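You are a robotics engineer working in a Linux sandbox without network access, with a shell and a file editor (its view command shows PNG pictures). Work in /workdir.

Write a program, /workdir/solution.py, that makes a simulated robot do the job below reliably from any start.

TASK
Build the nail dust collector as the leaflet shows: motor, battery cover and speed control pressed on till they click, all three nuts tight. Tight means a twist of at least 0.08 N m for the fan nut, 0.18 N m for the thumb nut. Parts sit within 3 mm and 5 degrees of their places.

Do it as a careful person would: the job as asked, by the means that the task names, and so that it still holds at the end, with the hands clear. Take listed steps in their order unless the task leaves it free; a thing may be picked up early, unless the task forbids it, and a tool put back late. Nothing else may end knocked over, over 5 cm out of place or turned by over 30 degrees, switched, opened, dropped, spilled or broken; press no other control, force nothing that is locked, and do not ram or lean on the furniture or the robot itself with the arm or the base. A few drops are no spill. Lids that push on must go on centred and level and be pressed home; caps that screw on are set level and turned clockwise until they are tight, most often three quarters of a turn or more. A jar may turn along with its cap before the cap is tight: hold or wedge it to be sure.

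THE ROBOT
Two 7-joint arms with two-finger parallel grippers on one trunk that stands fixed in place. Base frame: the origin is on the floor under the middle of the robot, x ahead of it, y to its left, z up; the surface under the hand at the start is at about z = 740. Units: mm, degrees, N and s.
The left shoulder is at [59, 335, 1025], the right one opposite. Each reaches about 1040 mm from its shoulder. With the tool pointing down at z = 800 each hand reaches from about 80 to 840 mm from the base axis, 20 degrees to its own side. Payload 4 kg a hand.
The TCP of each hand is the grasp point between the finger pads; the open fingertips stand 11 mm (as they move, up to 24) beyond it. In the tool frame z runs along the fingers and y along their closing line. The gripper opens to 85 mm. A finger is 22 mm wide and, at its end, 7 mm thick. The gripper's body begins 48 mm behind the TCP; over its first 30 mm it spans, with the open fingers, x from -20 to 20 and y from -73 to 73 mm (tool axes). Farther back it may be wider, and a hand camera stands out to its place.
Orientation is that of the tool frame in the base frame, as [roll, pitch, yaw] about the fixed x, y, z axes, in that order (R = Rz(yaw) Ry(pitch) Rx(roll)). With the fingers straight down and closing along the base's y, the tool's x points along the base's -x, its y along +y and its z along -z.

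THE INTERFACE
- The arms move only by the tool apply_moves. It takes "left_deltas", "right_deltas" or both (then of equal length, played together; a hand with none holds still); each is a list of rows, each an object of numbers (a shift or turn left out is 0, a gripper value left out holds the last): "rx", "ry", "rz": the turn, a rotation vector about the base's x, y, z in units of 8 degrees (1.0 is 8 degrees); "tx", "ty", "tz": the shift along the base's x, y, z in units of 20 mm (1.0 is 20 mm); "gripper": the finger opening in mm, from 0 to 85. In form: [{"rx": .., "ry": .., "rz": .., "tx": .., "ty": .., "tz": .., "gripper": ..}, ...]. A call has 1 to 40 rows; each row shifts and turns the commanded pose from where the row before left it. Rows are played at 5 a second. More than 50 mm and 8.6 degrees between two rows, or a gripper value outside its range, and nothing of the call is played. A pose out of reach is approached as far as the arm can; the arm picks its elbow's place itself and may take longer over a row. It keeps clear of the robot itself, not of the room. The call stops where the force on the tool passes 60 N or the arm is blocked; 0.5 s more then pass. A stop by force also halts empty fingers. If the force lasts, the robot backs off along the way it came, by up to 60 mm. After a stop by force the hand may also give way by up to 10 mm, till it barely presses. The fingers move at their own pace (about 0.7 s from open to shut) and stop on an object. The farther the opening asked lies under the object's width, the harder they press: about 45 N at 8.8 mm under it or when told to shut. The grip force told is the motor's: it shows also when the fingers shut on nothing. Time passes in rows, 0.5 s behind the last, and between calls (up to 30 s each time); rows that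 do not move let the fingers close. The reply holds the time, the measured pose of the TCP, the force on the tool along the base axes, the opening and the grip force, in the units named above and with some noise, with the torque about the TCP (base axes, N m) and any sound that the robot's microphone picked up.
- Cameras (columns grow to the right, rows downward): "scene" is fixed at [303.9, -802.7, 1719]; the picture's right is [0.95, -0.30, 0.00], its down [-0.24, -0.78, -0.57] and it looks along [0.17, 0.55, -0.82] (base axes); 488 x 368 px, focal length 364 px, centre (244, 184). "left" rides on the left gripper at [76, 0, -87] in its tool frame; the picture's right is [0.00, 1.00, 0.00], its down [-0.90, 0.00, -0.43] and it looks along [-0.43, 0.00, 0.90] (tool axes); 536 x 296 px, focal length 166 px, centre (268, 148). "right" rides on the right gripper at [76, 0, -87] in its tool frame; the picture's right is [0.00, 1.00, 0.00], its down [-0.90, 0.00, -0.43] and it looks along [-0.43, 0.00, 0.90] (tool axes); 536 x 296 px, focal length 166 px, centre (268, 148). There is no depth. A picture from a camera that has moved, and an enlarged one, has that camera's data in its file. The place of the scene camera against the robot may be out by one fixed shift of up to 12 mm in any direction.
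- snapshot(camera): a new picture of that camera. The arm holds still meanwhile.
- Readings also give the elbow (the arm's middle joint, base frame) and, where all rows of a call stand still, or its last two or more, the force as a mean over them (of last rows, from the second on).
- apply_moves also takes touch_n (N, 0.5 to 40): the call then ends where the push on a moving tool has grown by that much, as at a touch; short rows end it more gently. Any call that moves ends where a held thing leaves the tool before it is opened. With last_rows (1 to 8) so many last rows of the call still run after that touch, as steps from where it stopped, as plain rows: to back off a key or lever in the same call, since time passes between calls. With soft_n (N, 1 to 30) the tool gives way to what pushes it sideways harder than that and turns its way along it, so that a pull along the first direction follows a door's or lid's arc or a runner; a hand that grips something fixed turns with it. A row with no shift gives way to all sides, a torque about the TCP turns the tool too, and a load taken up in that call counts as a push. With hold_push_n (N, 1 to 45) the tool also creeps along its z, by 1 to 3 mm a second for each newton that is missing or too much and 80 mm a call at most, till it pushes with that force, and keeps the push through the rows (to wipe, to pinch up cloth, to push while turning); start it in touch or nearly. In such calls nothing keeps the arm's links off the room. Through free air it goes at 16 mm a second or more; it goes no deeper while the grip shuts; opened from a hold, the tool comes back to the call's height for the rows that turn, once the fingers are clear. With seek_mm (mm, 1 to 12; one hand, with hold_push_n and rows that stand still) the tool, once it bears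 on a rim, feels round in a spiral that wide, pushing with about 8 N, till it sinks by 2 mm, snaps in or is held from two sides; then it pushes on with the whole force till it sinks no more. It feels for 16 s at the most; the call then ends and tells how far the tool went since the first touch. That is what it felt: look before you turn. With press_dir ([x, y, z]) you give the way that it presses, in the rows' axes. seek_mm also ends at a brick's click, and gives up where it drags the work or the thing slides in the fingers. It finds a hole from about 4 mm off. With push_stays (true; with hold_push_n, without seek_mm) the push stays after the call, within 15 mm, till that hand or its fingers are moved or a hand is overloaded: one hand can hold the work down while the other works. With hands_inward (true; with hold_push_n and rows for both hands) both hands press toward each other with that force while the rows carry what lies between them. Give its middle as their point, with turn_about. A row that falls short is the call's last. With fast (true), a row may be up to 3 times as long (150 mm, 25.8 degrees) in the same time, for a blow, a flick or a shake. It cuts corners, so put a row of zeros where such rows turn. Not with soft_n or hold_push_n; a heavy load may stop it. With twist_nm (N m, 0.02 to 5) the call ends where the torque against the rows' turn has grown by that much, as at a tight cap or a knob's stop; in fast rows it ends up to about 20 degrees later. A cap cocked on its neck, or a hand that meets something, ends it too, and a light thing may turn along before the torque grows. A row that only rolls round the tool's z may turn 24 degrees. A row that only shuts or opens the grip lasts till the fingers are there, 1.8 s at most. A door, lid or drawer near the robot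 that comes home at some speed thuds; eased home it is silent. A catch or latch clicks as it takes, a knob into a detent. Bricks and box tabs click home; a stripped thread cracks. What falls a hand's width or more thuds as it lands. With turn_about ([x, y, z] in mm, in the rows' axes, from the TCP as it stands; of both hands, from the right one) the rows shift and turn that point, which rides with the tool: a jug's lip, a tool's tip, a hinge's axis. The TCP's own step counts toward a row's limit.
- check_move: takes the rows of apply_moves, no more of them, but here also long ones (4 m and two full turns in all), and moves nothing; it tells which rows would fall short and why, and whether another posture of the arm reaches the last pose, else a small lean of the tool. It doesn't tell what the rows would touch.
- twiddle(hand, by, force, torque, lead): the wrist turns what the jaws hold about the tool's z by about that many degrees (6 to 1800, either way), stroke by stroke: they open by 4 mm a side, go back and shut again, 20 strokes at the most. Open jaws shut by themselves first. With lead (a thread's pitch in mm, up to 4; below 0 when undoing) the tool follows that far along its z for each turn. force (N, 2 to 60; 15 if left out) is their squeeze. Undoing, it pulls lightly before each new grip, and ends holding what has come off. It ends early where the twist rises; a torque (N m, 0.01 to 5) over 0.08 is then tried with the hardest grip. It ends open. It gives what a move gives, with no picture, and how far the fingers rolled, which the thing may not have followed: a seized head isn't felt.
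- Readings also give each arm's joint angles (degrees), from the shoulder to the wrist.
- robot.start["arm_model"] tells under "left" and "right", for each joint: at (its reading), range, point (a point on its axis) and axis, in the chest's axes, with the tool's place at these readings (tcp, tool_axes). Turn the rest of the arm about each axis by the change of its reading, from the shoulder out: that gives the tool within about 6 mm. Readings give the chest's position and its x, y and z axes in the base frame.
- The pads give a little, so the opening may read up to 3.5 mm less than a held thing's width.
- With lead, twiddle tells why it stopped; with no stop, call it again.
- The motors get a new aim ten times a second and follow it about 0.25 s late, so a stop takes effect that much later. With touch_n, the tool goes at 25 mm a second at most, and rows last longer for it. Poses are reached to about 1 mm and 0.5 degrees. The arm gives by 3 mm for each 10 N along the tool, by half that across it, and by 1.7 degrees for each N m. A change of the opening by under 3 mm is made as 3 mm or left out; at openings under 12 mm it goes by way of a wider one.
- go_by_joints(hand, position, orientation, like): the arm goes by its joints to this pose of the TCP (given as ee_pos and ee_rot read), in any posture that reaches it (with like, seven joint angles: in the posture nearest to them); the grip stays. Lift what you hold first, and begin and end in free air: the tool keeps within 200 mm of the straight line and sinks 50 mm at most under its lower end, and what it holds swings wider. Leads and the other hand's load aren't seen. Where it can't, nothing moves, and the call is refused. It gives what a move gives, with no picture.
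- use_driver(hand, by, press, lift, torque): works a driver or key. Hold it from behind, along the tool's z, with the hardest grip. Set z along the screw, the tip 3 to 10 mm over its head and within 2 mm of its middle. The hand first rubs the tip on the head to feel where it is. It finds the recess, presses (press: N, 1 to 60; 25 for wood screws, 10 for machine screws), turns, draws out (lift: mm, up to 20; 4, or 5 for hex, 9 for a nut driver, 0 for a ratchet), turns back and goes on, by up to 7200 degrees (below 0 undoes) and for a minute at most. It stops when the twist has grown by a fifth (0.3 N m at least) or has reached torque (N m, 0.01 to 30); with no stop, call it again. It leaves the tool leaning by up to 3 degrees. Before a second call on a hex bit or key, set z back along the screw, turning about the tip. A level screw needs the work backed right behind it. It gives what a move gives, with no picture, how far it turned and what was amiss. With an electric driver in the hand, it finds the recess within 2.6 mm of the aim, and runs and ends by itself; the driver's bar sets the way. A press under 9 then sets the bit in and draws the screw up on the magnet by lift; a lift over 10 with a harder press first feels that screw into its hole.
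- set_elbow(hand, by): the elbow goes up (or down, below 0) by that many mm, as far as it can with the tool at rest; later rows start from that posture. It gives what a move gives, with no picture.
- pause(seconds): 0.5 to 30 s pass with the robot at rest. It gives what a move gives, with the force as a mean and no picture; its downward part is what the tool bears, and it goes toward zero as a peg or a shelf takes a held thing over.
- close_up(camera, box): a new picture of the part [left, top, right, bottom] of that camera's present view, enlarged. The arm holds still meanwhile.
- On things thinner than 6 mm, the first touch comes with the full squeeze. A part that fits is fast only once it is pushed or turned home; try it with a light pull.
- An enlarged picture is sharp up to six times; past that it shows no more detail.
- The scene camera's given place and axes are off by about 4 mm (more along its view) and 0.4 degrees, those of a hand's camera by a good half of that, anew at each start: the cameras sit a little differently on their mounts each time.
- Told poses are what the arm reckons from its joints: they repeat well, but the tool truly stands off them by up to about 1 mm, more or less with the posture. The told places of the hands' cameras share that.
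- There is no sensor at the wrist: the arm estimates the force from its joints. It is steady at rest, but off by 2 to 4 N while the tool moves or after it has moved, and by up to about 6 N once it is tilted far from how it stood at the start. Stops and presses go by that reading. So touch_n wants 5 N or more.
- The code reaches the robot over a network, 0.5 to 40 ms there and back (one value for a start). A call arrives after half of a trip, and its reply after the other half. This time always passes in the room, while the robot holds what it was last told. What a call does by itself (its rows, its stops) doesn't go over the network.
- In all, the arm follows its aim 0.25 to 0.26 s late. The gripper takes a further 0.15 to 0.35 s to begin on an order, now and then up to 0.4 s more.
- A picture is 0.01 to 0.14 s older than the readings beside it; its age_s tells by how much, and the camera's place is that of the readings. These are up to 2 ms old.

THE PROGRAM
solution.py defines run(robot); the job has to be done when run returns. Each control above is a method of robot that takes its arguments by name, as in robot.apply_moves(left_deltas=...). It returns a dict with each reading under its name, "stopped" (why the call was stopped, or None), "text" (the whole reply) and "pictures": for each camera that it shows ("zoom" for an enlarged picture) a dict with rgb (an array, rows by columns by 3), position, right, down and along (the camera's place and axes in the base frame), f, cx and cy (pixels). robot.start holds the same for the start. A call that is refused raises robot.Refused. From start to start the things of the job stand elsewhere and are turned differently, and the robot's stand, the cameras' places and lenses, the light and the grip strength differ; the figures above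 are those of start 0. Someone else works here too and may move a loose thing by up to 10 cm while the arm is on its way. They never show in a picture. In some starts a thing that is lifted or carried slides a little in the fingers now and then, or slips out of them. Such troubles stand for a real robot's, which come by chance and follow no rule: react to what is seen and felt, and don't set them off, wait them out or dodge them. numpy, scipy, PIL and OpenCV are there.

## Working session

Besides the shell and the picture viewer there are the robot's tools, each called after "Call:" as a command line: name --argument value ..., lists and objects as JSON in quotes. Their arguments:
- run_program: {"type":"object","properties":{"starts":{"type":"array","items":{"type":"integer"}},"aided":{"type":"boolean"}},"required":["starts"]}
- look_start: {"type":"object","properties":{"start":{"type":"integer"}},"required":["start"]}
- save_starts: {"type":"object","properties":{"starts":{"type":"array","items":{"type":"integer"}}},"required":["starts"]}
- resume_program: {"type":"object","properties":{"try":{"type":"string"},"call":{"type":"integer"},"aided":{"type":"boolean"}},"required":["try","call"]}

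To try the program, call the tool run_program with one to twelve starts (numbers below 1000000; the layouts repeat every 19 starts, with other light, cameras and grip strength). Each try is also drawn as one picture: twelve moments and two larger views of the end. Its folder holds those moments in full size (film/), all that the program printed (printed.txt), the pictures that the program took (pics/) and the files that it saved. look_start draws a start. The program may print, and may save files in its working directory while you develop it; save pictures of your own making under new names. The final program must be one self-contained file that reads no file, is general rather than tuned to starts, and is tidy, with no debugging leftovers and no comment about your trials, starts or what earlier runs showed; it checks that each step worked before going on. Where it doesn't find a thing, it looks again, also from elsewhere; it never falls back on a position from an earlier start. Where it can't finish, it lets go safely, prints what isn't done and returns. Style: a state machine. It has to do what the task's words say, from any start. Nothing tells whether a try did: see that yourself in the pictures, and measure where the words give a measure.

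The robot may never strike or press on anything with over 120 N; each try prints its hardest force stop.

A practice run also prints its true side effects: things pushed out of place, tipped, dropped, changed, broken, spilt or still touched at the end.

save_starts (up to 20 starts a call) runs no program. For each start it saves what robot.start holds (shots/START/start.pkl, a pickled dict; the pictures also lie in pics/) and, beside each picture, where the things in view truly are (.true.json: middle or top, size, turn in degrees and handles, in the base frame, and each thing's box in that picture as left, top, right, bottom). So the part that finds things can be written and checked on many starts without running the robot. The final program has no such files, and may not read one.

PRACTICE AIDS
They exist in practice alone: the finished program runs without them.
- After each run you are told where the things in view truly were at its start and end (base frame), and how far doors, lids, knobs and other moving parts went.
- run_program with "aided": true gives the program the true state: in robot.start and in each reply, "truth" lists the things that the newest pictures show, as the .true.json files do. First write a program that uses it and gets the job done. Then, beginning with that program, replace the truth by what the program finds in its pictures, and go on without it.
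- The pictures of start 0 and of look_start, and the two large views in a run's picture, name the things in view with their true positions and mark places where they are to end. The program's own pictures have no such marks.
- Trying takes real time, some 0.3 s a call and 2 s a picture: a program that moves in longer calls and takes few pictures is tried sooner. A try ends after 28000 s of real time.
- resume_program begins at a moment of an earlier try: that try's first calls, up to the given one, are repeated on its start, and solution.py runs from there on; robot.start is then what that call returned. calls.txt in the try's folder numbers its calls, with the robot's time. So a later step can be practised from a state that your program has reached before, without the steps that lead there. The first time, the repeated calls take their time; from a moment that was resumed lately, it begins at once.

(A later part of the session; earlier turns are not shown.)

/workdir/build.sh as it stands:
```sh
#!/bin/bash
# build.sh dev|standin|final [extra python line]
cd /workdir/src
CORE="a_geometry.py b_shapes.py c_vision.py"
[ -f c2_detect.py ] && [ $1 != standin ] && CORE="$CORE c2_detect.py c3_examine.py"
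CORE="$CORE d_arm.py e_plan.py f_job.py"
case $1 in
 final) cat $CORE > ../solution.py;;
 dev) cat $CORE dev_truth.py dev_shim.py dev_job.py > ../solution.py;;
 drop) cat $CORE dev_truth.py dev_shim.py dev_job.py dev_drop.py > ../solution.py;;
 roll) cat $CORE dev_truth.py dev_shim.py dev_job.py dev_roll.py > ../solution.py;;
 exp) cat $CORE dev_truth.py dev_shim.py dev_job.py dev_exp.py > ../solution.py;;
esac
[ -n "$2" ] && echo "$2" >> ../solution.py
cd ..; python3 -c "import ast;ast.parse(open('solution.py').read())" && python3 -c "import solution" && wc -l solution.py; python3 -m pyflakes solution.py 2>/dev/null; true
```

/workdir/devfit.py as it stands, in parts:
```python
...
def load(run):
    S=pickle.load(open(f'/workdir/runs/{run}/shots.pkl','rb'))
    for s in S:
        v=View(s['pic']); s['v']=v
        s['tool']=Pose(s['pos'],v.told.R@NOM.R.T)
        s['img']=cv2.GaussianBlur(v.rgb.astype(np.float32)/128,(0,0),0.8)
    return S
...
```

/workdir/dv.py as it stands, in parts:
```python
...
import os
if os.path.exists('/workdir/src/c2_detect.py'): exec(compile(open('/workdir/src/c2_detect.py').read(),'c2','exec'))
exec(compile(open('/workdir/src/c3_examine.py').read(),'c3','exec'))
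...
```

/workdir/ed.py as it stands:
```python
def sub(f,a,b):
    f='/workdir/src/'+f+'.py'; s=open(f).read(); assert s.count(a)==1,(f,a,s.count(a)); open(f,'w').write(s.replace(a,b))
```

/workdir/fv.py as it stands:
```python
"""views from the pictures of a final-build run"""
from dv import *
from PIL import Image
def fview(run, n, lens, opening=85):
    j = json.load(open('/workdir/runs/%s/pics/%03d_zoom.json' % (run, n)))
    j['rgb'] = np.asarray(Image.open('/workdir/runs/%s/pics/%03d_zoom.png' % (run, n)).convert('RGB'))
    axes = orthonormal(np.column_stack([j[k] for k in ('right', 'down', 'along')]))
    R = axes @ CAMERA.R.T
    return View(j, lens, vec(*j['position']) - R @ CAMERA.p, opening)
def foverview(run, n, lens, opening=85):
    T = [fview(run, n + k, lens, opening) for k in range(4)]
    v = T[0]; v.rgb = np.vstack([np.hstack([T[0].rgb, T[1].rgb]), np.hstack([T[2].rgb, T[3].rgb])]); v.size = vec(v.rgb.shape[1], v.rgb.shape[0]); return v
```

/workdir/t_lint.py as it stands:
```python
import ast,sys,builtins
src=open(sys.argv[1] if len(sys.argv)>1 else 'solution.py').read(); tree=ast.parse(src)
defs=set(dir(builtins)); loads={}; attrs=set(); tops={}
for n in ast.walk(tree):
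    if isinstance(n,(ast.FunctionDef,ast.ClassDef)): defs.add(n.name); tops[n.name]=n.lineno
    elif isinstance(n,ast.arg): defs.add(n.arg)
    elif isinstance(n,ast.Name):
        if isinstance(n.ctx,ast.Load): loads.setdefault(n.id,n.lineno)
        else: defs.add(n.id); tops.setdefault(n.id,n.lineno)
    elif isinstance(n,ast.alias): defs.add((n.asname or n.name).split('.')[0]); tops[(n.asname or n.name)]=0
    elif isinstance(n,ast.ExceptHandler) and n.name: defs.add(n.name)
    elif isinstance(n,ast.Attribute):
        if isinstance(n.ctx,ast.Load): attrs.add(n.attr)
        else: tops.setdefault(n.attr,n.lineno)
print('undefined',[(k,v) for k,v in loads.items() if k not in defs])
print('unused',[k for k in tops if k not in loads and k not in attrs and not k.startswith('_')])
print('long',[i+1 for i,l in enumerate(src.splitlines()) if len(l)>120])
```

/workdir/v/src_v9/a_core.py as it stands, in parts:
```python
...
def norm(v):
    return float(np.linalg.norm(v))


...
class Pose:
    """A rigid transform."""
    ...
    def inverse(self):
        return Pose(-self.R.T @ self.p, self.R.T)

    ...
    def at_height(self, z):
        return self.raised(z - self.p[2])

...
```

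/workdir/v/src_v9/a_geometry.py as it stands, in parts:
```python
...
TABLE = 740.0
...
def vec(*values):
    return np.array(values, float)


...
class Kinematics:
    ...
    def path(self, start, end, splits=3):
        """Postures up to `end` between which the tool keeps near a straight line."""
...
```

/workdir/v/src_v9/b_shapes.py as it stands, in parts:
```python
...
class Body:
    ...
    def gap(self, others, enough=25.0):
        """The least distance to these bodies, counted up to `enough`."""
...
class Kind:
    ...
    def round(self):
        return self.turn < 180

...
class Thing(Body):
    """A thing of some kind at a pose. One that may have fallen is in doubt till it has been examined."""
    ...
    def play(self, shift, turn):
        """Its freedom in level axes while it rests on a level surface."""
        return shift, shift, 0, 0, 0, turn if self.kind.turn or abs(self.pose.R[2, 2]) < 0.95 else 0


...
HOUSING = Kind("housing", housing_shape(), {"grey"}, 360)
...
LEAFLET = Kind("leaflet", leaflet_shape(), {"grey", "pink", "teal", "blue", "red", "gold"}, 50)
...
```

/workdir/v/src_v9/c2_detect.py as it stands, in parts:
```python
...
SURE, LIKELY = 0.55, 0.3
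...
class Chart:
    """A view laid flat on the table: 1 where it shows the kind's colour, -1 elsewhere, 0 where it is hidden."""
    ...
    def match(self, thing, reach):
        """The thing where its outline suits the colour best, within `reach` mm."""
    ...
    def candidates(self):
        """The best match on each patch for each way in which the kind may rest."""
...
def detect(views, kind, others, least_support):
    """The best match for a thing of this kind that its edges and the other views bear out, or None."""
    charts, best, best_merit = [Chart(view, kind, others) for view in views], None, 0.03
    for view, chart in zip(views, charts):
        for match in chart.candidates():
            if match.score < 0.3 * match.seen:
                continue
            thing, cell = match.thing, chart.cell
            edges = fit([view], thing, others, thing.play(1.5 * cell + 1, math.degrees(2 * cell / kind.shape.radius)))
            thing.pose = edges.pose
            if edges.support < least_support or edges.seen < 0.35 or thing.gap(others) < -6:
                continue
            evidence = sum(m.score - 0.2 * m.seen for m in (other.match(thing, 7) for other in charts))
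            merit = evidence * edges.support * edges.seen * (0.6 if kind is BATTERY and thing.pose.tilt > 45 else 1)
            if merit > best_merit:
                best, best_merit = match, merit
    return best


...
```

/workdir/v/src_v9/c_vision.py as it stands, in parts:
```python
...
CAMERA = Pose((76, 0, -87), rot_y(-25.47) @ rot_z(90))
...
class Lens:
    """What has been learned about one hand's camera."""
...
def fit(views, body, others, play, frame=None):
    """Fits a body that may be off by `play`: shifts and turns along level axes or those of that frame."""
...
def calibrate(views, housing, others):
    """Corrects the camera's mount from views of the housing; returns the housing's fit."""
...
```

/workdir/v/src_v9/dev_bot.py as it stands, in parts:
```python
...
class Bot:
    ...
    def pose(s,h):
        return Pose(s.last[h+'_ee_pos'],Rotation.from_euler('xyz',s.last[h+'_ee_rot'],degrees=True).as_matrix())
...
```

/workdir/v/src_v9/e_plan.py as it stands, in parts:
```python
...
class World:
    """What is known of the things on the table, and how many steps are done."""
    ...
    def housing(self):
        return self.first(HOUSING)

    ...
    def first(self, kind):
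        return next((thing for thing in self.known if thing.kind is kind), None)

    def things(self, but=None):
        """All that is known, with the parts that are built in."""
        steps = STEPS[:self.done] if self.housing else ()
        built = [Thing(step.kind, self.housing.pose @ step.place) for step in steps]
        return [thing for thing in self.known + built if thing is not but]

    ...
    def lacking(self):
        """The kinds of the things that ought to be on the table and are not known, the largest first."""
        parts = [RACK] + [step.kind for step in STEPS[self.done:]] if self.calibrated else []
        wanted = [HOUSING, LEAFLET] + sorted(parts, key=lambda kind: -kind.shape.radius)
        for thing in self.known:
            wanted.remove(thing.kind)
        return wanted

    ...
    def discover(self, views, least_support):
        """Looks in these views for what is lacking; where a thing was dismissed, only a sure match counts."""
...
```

View /workdir/v/a.png

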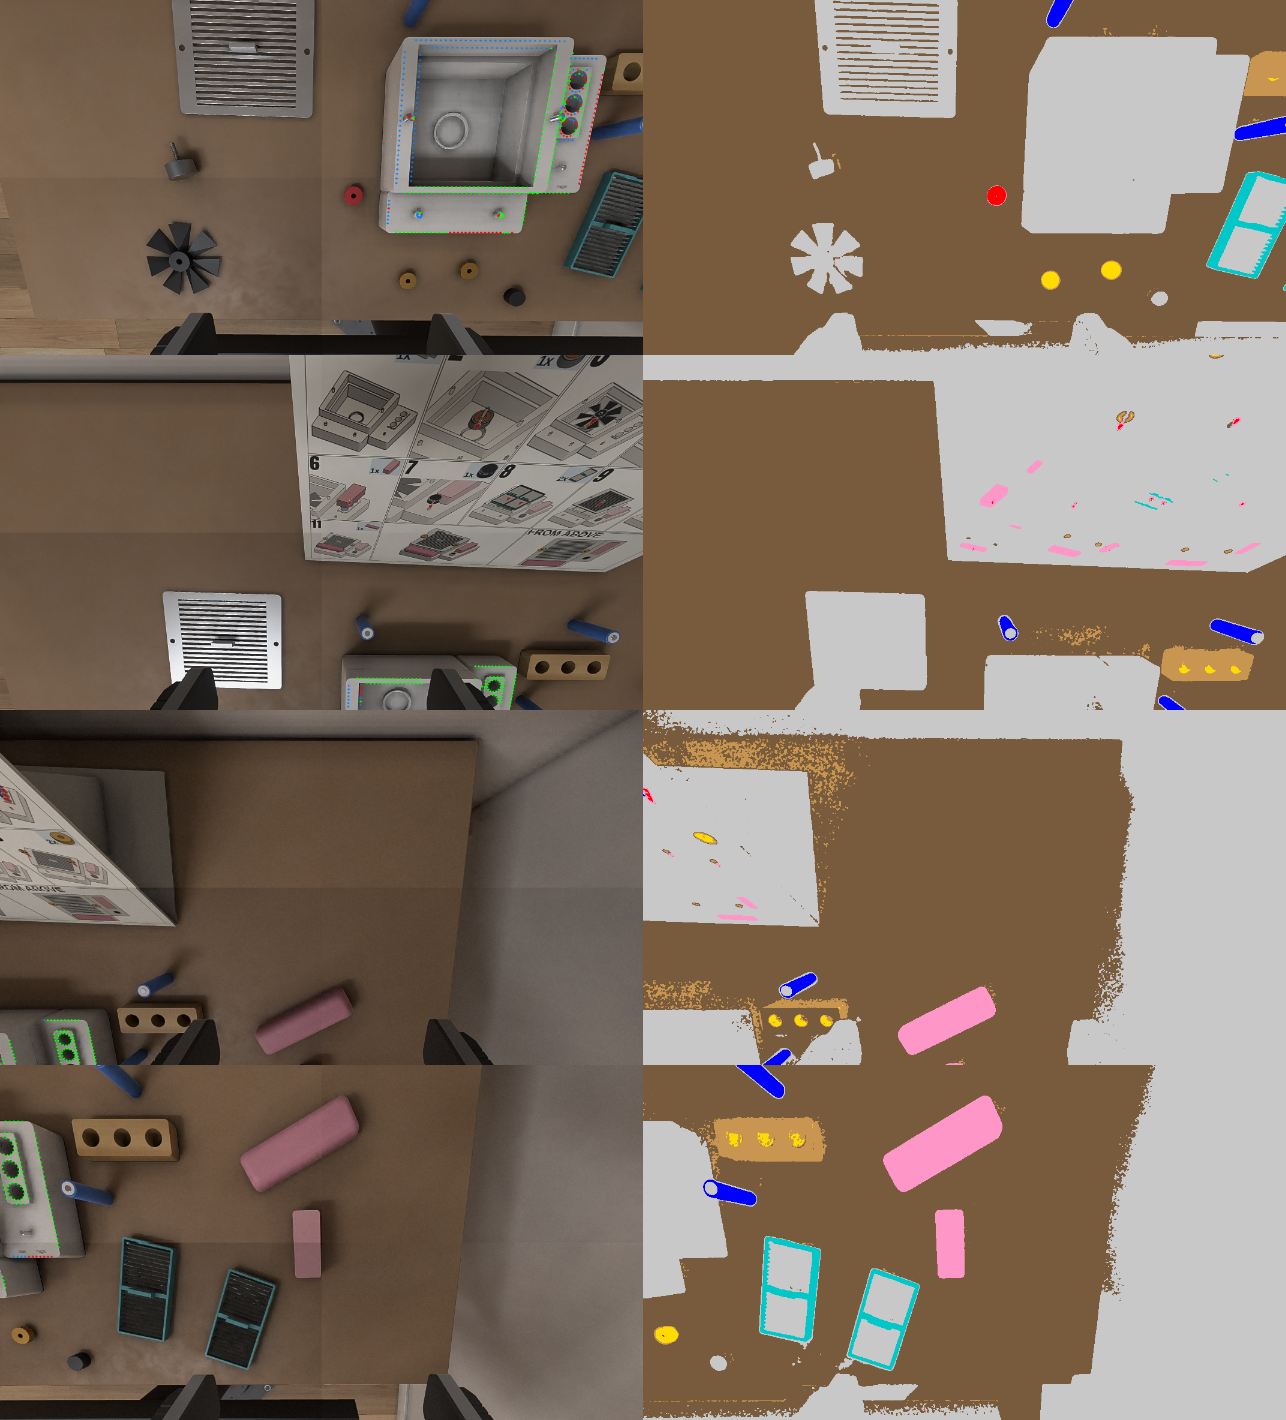

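```bash
cd /workdir; python3 - <<'E'
from ed import sub
sub('c2_detect', '''    """The best match for a thing of this kind that its edges and the other views bear out, or None."""
    charts, best, best_merit = [Chart(view, kind, others) for view in views], None, 0.03
''', '''    """The best match for a thing of this kind, if its edges and the other views bear it out, or None.

    The housing is sought before it is known how far forward the camera sits, so its height is left free.
    """
    charts, best, best_merit = [Chart(view, kind, others) for view in views], None, 0.03
    height = vec(0, 0, 10 * (kind is HOUSING), 0, 0, 0)
''')
sub('c2_detect', '''            edges = fit([view], thing, others, thing.play(1.5 * cell + 1, math.degrees(2 * cell / kind.shape.radius)))
            thing.pose = edges.pose
            if edges.support < least_support or edges.seen < 0.35 or thing.gap(others) < -6:
''', '''            play = height + thing.play(1.5 * cell + 1, math.degrees(2 * cell / kind.shape.radius))
            edges = fit([view], thing, others, play)
            thing.pose = edges.pose.at_height(thing.pose.p[2])
            if edges.support < LIKELY or edges.seen < 0.35 or thing.gap(others) < -6:
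''')
sub('c2_detect', '''                best, best_merit = match, merit
''', '''                best, best_merit = match if edges.support >= least_support else None, merit
''')
E
cat t_det2.py; ls -la runs/054_start86/ runs/051_start74/ | head -30
```

```text
from t_det import *
def err_of(th,T,h=None):
    if th.kind is LEAFLET: return 0
    e=min([norm((vec(*t['centre'])-centre(th))[:2])+100*(abs(t['tilt']-th.pose.tilt)>30) for t in T if NAMES.get(t['name']) is th.kind],default=999); return e
if __name__=='__main__':
  for run in sys.argv[1:]:
    V,T=survey(run); S=pks(f'runs/{run}/shots.pks'); known=[]; t0=time.time(); line=''
    for group in ([HOUSING,LEAFLET],[GRILLE,FILTER,FILTER,PAD,RACK,BATTERY,BATTERY,BATTERY,FAN,COVER,MOTOR,THUMB_NUT,THUMB_NUT,FAN_NUT,KNOB]):
        for least in (SURE,LIKELY):
            for kind in list(group):
                m=detect(V,kind,known,least)
                if m is None: continue
                group.remove(kind); known.append(m.thing); e=err_of(m.thing,T)
                if e>4 and kind is not HOUSING or e>10 or kind is LEAFLET or least==LIKELY: line+=' %s%s:%.1f(%.2f)'%(kind.name,'?'*(least==LIKELY),e,m.score)+(str((m.thing.pose.p-known[0].pose.p)[:2].round())+'%.0f'%m.thing.pose.yaw if kind is LEAFLET else '')
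        if group: line+=' MISSING %s'%[k.name for k in group]
        if len(known)<3:
            for v in V:
                own=[shot(s) for s in S[4:10] if s['hand']==v.lens.hand]
                if v.n in (0,2):
                    for o in own: o.lens=v.lens
                    f=calibrate(own,known[0],known[1:]); known[0].pose=f.pose
    print(run,line,'%.0fs'%(time.time()-t0),flush=True)
runs/051_start74/:
total 43816
drwxr-xr-x   2 agent agent     4096 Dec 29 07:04 .
drwxr-xr-x 188 agent agent     4096 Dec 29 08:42 ..
-rw-r--r--   1 agent agent    21447 Jan  1  1970 calls.txt
-rw-r--r--   1 agent agent  1285083 Jan  1  1970 film.png
-rw-r--r--   1 agent agent   287711 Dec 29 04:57 fits.pks
-rw-r--r--   1 agent agent  8550942 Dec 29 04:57 jobs.pks
-rw-r--r--   1 agent agent   156738 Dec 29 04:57 log.txt
-rw-r--r--   1 agent agent      329 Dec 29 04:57 printed.txt
-rw-r--r--   1 agent agent 34369014 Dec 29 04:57 shots.pks
-rw-r--r--   1 agent agent   115610 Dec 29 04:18 solution.py
-rw-r--r--   1 agent agent    50685 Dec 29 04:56 stock.pks

runs/054_start86/:
total 44396
drwxr-xr-x   4 agent agent     4096 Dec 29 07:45 .
drwxr-xr-x 188 agent agent     4096 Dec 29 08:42 ..
-rw-r--r--   1 agent agent    21505 Jan  1  1970 calls.txt
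-rw-r--r--   1 agent agent     3049 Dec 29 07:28 exam.pks
drwxr-xr-x   2 agent agent     4096 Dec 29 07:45 film
-rw-r--r--   1 agent agent  1109050 Jan  1  1970 film.png
-rw-r--r--   1 agent agent   274251 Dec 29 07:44 fits.pks
-rw-r--r--   1 agent agent  8185863 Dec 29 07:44 jobs.pks
-rw-r--r--   1 agent agent   139558 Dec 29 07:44 log.txt
drwxr-xr-x   2 agent agent    12288 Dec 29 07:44 pics
-rw-r--r--   1 agent agent      532 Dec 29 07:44 printed.txt
-rw-r--r--   1 agent agent 35504576 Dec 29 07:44 shots.pks
-rw-r--r--   1 agent agent   116679 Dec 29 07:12 solution.py
-rw-r--r--   1 agent agent    39381 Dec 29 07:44 stock.pks
```

```bash
cd /workdir; cat > t_surv.py <<'E'
"""replays survey + calibration from the pictures of runs"""
from fv import *
import os, contextlib, enum
from dataclasses import dataclass
exec(compile(open('src/e_plan.py').read(), 'e', 'exec'))
def layout_truth():
    if os.path.exists('v/layouts.pkl'): return pickle.load(open('v/layouts.pkl', 'rb'))
    out = {}
    for f in sorted(glob.glob('runs/05[14]_start*/shots.pks')):
        k = int(f.split('start')[1].split('/')[0]) % 19; T = out.setdefault(k, [])
        with open(f, 'rb') as o:
            for _ in range(4):
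                for t in pickle.load(o)['truth']:
                    if not any(u['name'] == t['name'] and norm(vec(*u['centre']) - t['centre']) < 12 for u in T): T.append(t)
    pickle.dump(out, open('v/layouts.pkl', 'wb')); return out
LT = layout_truth()
for pat in sys.argv[1:]:
  for d in sorted(glob.glob('runs/%s/pics' % pat)):
    run = d.split('/')[1]; T = LT[int(run.split('start')[1]) % 19]; t0 = time.time()
    ns = sorted(int(f.split('_')[0]) for f in os.listdir(d) if f.endswith('zoom.png'))
    L = {'left': Lens(), 'right': Lens()}
    V = [foverview(run, n, L[h]) for n, h in zip(ns[0:16:4], ('left', 'left', 'right', 'right'))]
    W = World(); W.discover(V, SURE); line = '' if W.housing else 'housing? '; W.discover(V, LIKELY)
    def err(t): return min([norm((vec(*u['centre']) - t.middle)[:2]) for u in T if NAMES.get(u['name']) is t.kind], default=-1)
    line += 'H e%.0f' % err(W.housing) + ('' if W.first(LEAFLET) else ' no leaflet')
    if run != '056_start116':
        for h, idx in (('right', ns[16:19]), ('left', ns[19:22])):
            f = calibrate([fview(run, n, L[h]) for n in idx], W.housing, W.things(but=W.housing)); W.housing.pose = f.pose
            line += ' | %.2f %s' % (f.support, (CAMERA.inverse() @ L[h].mount).p.round(0).astype(int))
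    W.calibrated = True; W.discover(V, SURE); n = len(W.known); W.discover(V, LIKELY)
    print(run, line, '| likely', [t.kind.name for t in W.known[n:]], 'missing', [k.name for k in W.lacking()], 'off', ['%s %.0f' % (t.kind.name, err(t)) for t in W.known if t.kind is not LEAFLET and err(t) > 5], '%.0fs' % (time.time() - t0), flush=True)
E
(timeout 560 python3 t_surv.py '056*' '054_start8*' > v/s1.txt 2>&1 &) ; timeout 560 python3 t_surv.py '055*' '054_start9*' > v/s2.txt 2>&1; sleep 5; cat v/s1.txt v/s2.txt
```

```text
Traceback (most recent call last):
  File "/workdir/t_surv.py", line 5, in <module>
    exec(compile(open('src/e_plan.py').read(), 'e', 'exec'))
    ~~~~^^^^^^^^^^^^^^^^^^^^^^^^^^^^^^^^^^^^^^^^^^^^^^^^^^^^
  File "e", line 117, in <module>
  File "e", line 123, in Move
NameError: name 'Arm' is not defined
Traceback (most recent call last):
  File "/workdir/t_surv.py", line 5, in <module>
    exec(compile(open('src/e_plan.py').read(), 'e', 'exec'))
    ~~~~^^^^^^^^^^^^^^^^^^^^^^^^^^^^^^^^^^^^^^^^^^^^^^^^^^^^
  File "e", line 117, in <module>
  File "e", line 123, in Move
NameError: name 'Arm' is not defined
```

```bash
cd /workdir; sed -i "s|^exec(compile(open('src/e_plan.py')|Arm = None\nexec(compile(open('src/e_plan.py')|" t_surv.py; export OMP_NUM_THREADS=1; timeout 570 python3 t_surv.py '056*' '054_start8*' > v/s1.txt 2>&1 & timeout 570 python3 t_surv.py '055*' '054_start9*' > v/s2.txt 2>&1; wait; cat v/s1.txt v/s2.txt
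```

```text
056_start103 H e47 | 0.75 [ 1 -1 -1] | 0.71 [0 1 1] | likely ['wrist pad'] missing [] off ['housing 44'] 12s
056_start106 H e40 | 0.77 [-2  2  4] | 0.78 [-1 -1 -1] | likely [] missing [] off ['housing 43'] 10s
056_start107 H e44 | 0.80 [2 0 0] | 0.77 [ 1 -1  0] | likely [] missing [] off ['housing 44'] 9s
056_start108 H e41 | 0.69 [-2  1 -4] | 0.76 [ 0  0 -1] | likely [] missing [] off ['housing 45'] 10s
056_start109 H e41 | 0.71 [ 2  1 -3] | 0.78 [-1 -1  7] | likely ['fan motor'] missing [] off ['housing 43'] 10s
056_start110 H e44 | 0.72 [-1  1  1] | 0.81 [-1  5  0] | likely [] missing [] off ['housing 45', 'fan wheel 5'] 9s
056_start111 H e40 | 0.73 [-1  0 -2] | 0.80 [2 0 2] | likely [] missing [] off ['housing 42'] 9s
056_start112 H e43 | 0.79 [-1  0  0] | 0.79 [0 1 1] | likely [] missing [] off ['housing 44'] 10s
056_start113 H e44 | 0.71 [1 0 1] | 0.78 [ 0 -1  1] | likely [] missing [] off ['housing 45'] 9s
056_start114 H e43 | 0.80 [-1  0 -1] | 0.80 [ 1 -1  1] | likely [] missing [] off ['housing 44'] 9s
056_start115 H e41 | 0.74 [ 0  1 -1] | 0.78 [ 1 -3  2] | likely [] missing [] off ['housing 43'] 9s
056_start116 H e43 | likely ['speed control'] missing [] off ['housing 43', 'filter 5', 'battery rack 8', 'battery 8', 'speed control 449'] 8s
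054_start86 H e42 | 0.75 [1 0 0] | 0.79 [ 1 -1  1] | likely [] missing [] off ['housing 45'] 9s
054_start87 H e46 | 0.78 [-1  2 -1] | 0.79 [1 1 0] | likely [] missing [] off ['housing 45'] 8s
054_start88 H e42 | 0.81 [ 1 -3  0] | 0.78 [ 1  0 -3] | likely ['fan motor'] missing [] off ['housing 43'] 8s
054_start89 H e43 | 0.78 [ 0  1 -4] | 0.70 [ 1  2 -2] | likely [] missing ['filter'] off ['housing 42'] 9s
055_start100 H e41 | 0.75 [ 0  1 -2] | 0.73 [1 0 1] | likely ['battery'] missing [] off ['housing 42'] 10s
055_start101 H e42 | 0.76 [ 0 -2 -2] | 0.70 [ 1 -4  5] | likely ['fan motor'] missing [] off ['housing 43'] 10s
055_start102 H e44 | 0.79 [0 2 2] | 0.80 [ 0  0 -3] | likely [] missing [] off ['housing 45'] 10s
055_start103 H e47 | 0.74 [ 1 -1 -1] | 0.70 [0 1 1] | likely ['wrist pad', 'fan motor'] missing [] off ['housing 44'] 13s
055_start104 H e44 | 0.82 [0 0 2] | 0.79 [0 0 1] | likely ['fan motor'] missing [] off ['housing 44'] 10s
055_start105 H e39 | 0.84 [-1  0 -4] | 0.79 [-1  1 10] | likely [] missing ['filter'] off ['housing 43', 'filter 5', 'battery 5', 'fan motor 6', 'thumb nut 5'] 9s
055_start96 H e39 | 0.75 [ 1  0 -2] | 0.80 [ 0 -1  3] | likely [] missing [] off ['housing 42'] 8s
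055_start97 H e46 | 0.72 [-3 -1 -4] | 0.80 [0 0 0] | likely ['speed control'] missing [] off ['housing 45', 'speed control 10'] 9s
055_start98 H e42 | 0.77 [ 2  2 -3] | 0.77 [1 1 0] | likely [] missing [] off ['housing 42'] 8s
055_start99 H e43 | 0.82 [-1 -1 -5] | 0.75 [-2 -3  1] | likely [] missing [] off ['housing 45'] 10s
054_start90 H e43 | 0.79 [ 3 -1 -1] | 0.80 [-1  2 -3] | likely [] missing [] off ['housing 44'] 9s
054_start91 H e45 | 0.77 [ 1  0 -2] | 0.73 [0 1 2] | likely [] missing [] off ['housing 43'] 8s
054_start92 H e42 | 0.77 [ 0 -1  0] | 0.78 [-1  1 -2] | likely ['speed control'] missing [] off ['housing 43', 'speed control 88'] 9s
054_start93 H e43 | 0.82 [1 1 6] | 0.74 [ 0  1 -1] | likely [] missing [] off ['housing 44'] 10s
054_start94 H e41 | 0.72 [-1  1 -3] | 0.81 [ 0  0 -2] | likely [] missing [] off ['housing 42'] 8s
054_start95 H e45 | 0.80 [ 1  2 -2] | 0.80 [ 0 -4 -3] | likely ['speed control'] missing [] off ['housing 44', 'speed control 9'] 8s
```

```bash
cd /workdir; python3 - <<'E'
from ed import sub
sub('c2_detect', "10 * (kind is HOUSING)", "14 * (kind is HOUSING)")
sub('c_vision', "(15, 15, 12, 0, 0, 2.5)", "(15, 15, 15, 0, 0, 2.5)")
E
cat > t_mount.py <<'E'
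from fv import *
import os
Arm = None
exec(compile(open('src/e_plan.py').read(), 'e', 'exec'))
rng = np.random.default_rng(int(sys.argv[1]))
for run in sys.argv[2:]:
    d = 'runs/%s/pics' % run; ns = sorted(int(f.split('_')[0]) for f in os.listdir(d) if f.endswith('zoom.png')); line = run; base = None
    for extra in (vec(0, 0, 0), vec(4, -4, 13), vec(-4, 4, -13), vec(7, 5, 0)):
        L = {'left': Lens(), 'right': Lens()}
        def off(v): v.tool = v.tool @ Pose(-extra); return v
        V = [off(foverview(run, n, L[h])) for n, h in zip(ns[0:16:4], ('left', 'left', 'right', 'right'))]
        W = World(); W.discover(V, SURE); line += ' ||' + ('' if W.housing else '?'); W.discover(V, LIKELY)
        for h, idx in (('right', ns[16:19]), ('left', ns[19:22])):
            f = calibrate([off(fview(run, n, L[h])) for n in idx], W.housing, W.things(but=W.housing)); W.housing.pose = f.pose
            m = (CAMERA.inverse() @ L[h].mount).p; m = L[h].mount.p - extra
            if not extra.any(): base = dict(base or {}, **{h: m})
            line += ' %.2f e%.1f' % (f.support, norm(m - base[h]))
    print(line, flush=True)
E
export OMP_NUM_THREADS=1; timeout 570 python3 t_mount.py 1 056_start103 056_start107 056_start108 056_start111 056_start112 056_start113 > v/s1.txt 2>&1 & timeout 570 python3 t_mount.py 2 055_start97 055_start100 055_start102 055_start104 054_start86 054_start91 > v/s2.txt 2>&1; wait; cat v/s1.txt v/s2.txt
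```

```text
056_start103 || 0.75 e0.0 0.71 e0.0 || 0.74 e0.6 0.71 e1.1 || 0.73 e1.2 0.71 e0.5 || 0.74 e0.4 0.70 e0.3
056_start107 || 0.80 e0.0 0.78 e0.0 || 0.79 e0.5 0.78 e0.3 || 0.80 e0.4 0.77 e0.3 || 0.80 e0.3 0.77 e0.4
056_start108 || 0.69 e0.0 0.76 e0.0 || 0.68 e1.4 0.76 e0.4 || 0.69 e0.5 0.76 e0.7 || 0.70 e0.6 0.76 e0.4
056_start111 || 0.73 e0.0 0.79 e0.0 || 0.72 e0.9 0.80 e0.3 || 0.73 e0.5 0.80 e0.3 || 0.73 e0.4 0.80 e0.3
056_start112 || 0.79 e0.0 0.79 e0.0 || 0.79 e0.5 0.78 e0.4 || 0.79 e0.4 0.78 e0.4 || 0.79 e0.4 0.78 e0.5
056_start113 || 0.71 e0.0 0.78 e0.0 || 0.71 e1.1 0.78 e0.4 || 0.69 e0.9 0.78 e0.4 || 0.71 e0.6 0.79 e0.7
055_start97 || 0.72 e0.0 0.80 e0.0 || 0.73 e0.7 0.81 e0.4 || 0.72 e0.4 0.80 e0.4 || 0.72 e0.4 0.81 e0.5
055_start100 || 0.75 e0.0 0.73 e0.0 || 0.73 e0.5 0.74 e0.5 || 0.74 e0.6 0.73 e0.4 || 0.75 e0.4 0.74 e0.4
055_start102 || 0.79 e0.0 0.80 e0.0 || 0.79 e0.3 0.80 e0.4 ||? 0.19 e12.6 0.28 e4.1 || 0.79 e0.3 0.80 e0.4
Traceback (most recent call last):
  File "/workdir/t_mount.py", line 14, in <module>
    f = calibrate([off(fview(run, n, L[h])) for n in idx], W.housing, W.things(but=W.housing)); W.housing.pose = f.pose
  File "c_vision", line 193, in calibrate
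  File "c_vision", line 151, in fit
AttributeError: 'NoneType' object has no attribute 'frame'
```

```bash
cd /workdir; cat > t_mount2.py <<'E'
from fv import *
import os
for run in sys.argv[1:]:
    d = 'runs/%s/pics' % run; ns = sorted(int(f.split('_')[0]) for f in os.listdir(d) if f.endswith('zoom.png'))
    for extra in (vec(0, 0, 0), vec(4, -4, 13), vec(-4, 4, -13), vec(7, 5, 0)):
        L = {'left': Lens(), 'right': Lens()}
        def off(v): v.tool = v.tool @ Pose(-extra); return v
        V = [off(foverview(run, n, L[h])) for n, h in zip(ns[0:16:4], ('left', 'left', 'right', 'right'))]
        charts = [Chart(v, HOUSING, []) for v in V]; R = []
        for k, (view, chart) in enumerate(zip(V, charts)):
            for m in chart.candidates():
                t = m.thing; e = fit([view], t, [], vec(0, 0, 14, 0, 0, 0) + t.play(1.5 * chart.cell + 1, math.degrees(2 * chart.cell / HOUSING.shape.radius)))
                ev = sum(q.score - 0.2 * q.seen for q in (o.match(Thing(HOUSING, e.pose.at_height(TABLE)), 7) for o in charts))
                R.append((ev * e.support * e.seen, 'v%d %s sup %.2f seen %.2f ev %.2f' % (k, e.pose.p.round().astype(int), e.support, e.seen, ev)))
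        print(run, extra.astype(int), ' | '.join(r[1] for r in sorted(R)[::-1][:3]), flush=True)
E
export OMP_NUM_THREADS=1; python3 t_mount2.py 055_start102 055_start104
```

```text
055_start102 [0 0 0] v1 [591  35 735] sup 0.88 seen 0.70 ev 1.27 | v2 [594  36 741] sup 0.96 seen 0.44 ev 1.24 | v0 [593  35 737] sup 0.68 seen 0.53 ev 1.15
055_start102 [ 4 -4 13] v1 [584  31 747] sup 0.88 seen 0.66 ev 1.19 | v0 [586  31 749] sup 0.68 seen 0.54 ev 1.24 | v3 [589  32 754] sup 0.93 seen 0.17 ev 1.18
055_start102 [ -4   4 -13] v3 [601  39 731] sup 0.93 seen 0.16 ev 1.00 | v2 [558 -37 730] sup 0.41 seen 0.28 ev 0.77 | v1 [597  11 732] sup 0.40 seen 0.51 ev 0.42
055_start102 [7 5 0] v0 [586  40 736] sup 0.68 seen 0.48 ev 1.16 | v3 [588  41 741] sup 0.93 seen 0.17 ev 1.15 | v1 [580   9 727] sup 0.38 seen 0.51 ev 0.53
055_start104 [0 0 0] v2 [ 539 -114  742] sup 0.96 seen 0.39 ev 1.22 | v1 [ 541 -115  740] sup 0.86 seen 0.34 ev 1.23 | v0 [ 541 -113  744] sup 0.76 seen 0.27 ev 1.16
055_start104 [ 4 -4 13] v1 [ 534 -120  752] sup 0.86 seen 0.28 ev 1.23 | v2 [ 525 -110  731] sup 0.81 seen 0.26 ev 1.10 | v3 [ 484 -189  746] sup 0.27 seen 0.94 ev 0.84
055_start104 [ -4   4 -13] v2 [ 546 -110  730] sup 0.88 seen 0.49 ev 1.00 | v1 [ 547 -111  729] sup 0.86 seen 0.28 ev 1.00 | v3 [ 497 -177  750] sup 0.34 seen 0.77 ev 0.88
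055_start104 [7 5 0] v2 [ 533 -109  741] sup 0.96 seen 0.34 ev 1.16 | v1 [ 534 -110  739] sup 0.86 seen 0.26 ev 1.23 | v0 [ 534 -108  743] sup 0.75 seen 0.28 ev 1.17
```

```bash
cd /workdir; python3 - <<'E'
from ed import sub
sub('f_job', "STATIONS = ((420, 250), (730, 200), (730, -400), (420, -400))", "STATIONS = ((420, 250), (730, 200), (730, -400), (420, -400), (520, -30))")
E
cat > t_marg.py <<'E'
import sys, glob, pickle, collections, numpy as np
D = collections.defaultdict(list)
for pat in sys.argv[1:]:
  for f in sorted(glob.glob('runs/%s/fits.pks' % pat)):
    with open(f, 'rb') as o:
        while True:
            try: r = pickle.load(o)
            except EOFError: break
            st = r['tag'].split()[0]; p = tuple(np.round(r['play'][:3], 1))
            key = None
            if st == 'check' and p[0] == 5: key = 'check', r['kind']
            elif r['kind'] == 'housing' and p[0] == 8 and r['seen'] >= .08 and st in ('check', 'carry', 'sight'): key = 'housing@' + st, r['tag'].split()[1]
            elif st == 'grasp' and p[0] == 6 and r['seen'] > .2: key = 'grasp', r['kind']
            if key: D[key].append(r['support'])
for k in sorted(D):
    a = np.sort(D[k])
    if a[:3].min() < (0.72 if 'housing' in k[0] else 0.6): print(*k, len(a), a[:5].round(2).tolist(), 'med %.2f' % np.median(a))
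E
python3 t_marg.py '051*' '054*'
```

```text
grasp battery cover 27 [0.04, 0.1, 0.83, 0.83, 0.85] med 0.89
grasp fan motor 56 [0.03, 0.27, 0.53, 0.54, 0.61] med 0.75
grasp fan nut 24 [0.13, 0.84, 0.85, 0.85, 0.86] med 0.88
grasp fan wheel 26 [0.03, 0.05, 0.13, 0.83, 0.84] med 0.88
grasp filter 49 [0.27, 0.84, 0.84, 0.86, 0.86] med 0.88
grasp thumb nut 48 [0.11, 0.83, 0.84, 0.84, 0.84] med 0.93
housing@check 10 24 [0.62, 0.66, 0.68, 0.7, 0.71] med 0.74
housing@sight 13 24 [0.68, 0.74, 0.75, 0.75, 0.76] med 0.79
```

```bash
cd /workdir; cp -r src v/src_v10; ./build.sh final; python3 t_lint.py; cp solution.py v/solution_057.py
```

```text
2320 solution.py
undefined []
unused ['survey', 'examine', 'approach', 'carry', 'set_down', 'insert', 'screw', 'tighten', 'release', 'tamp', 'retake', 'check', 'recover', 'resume', 'finish']
long []
```

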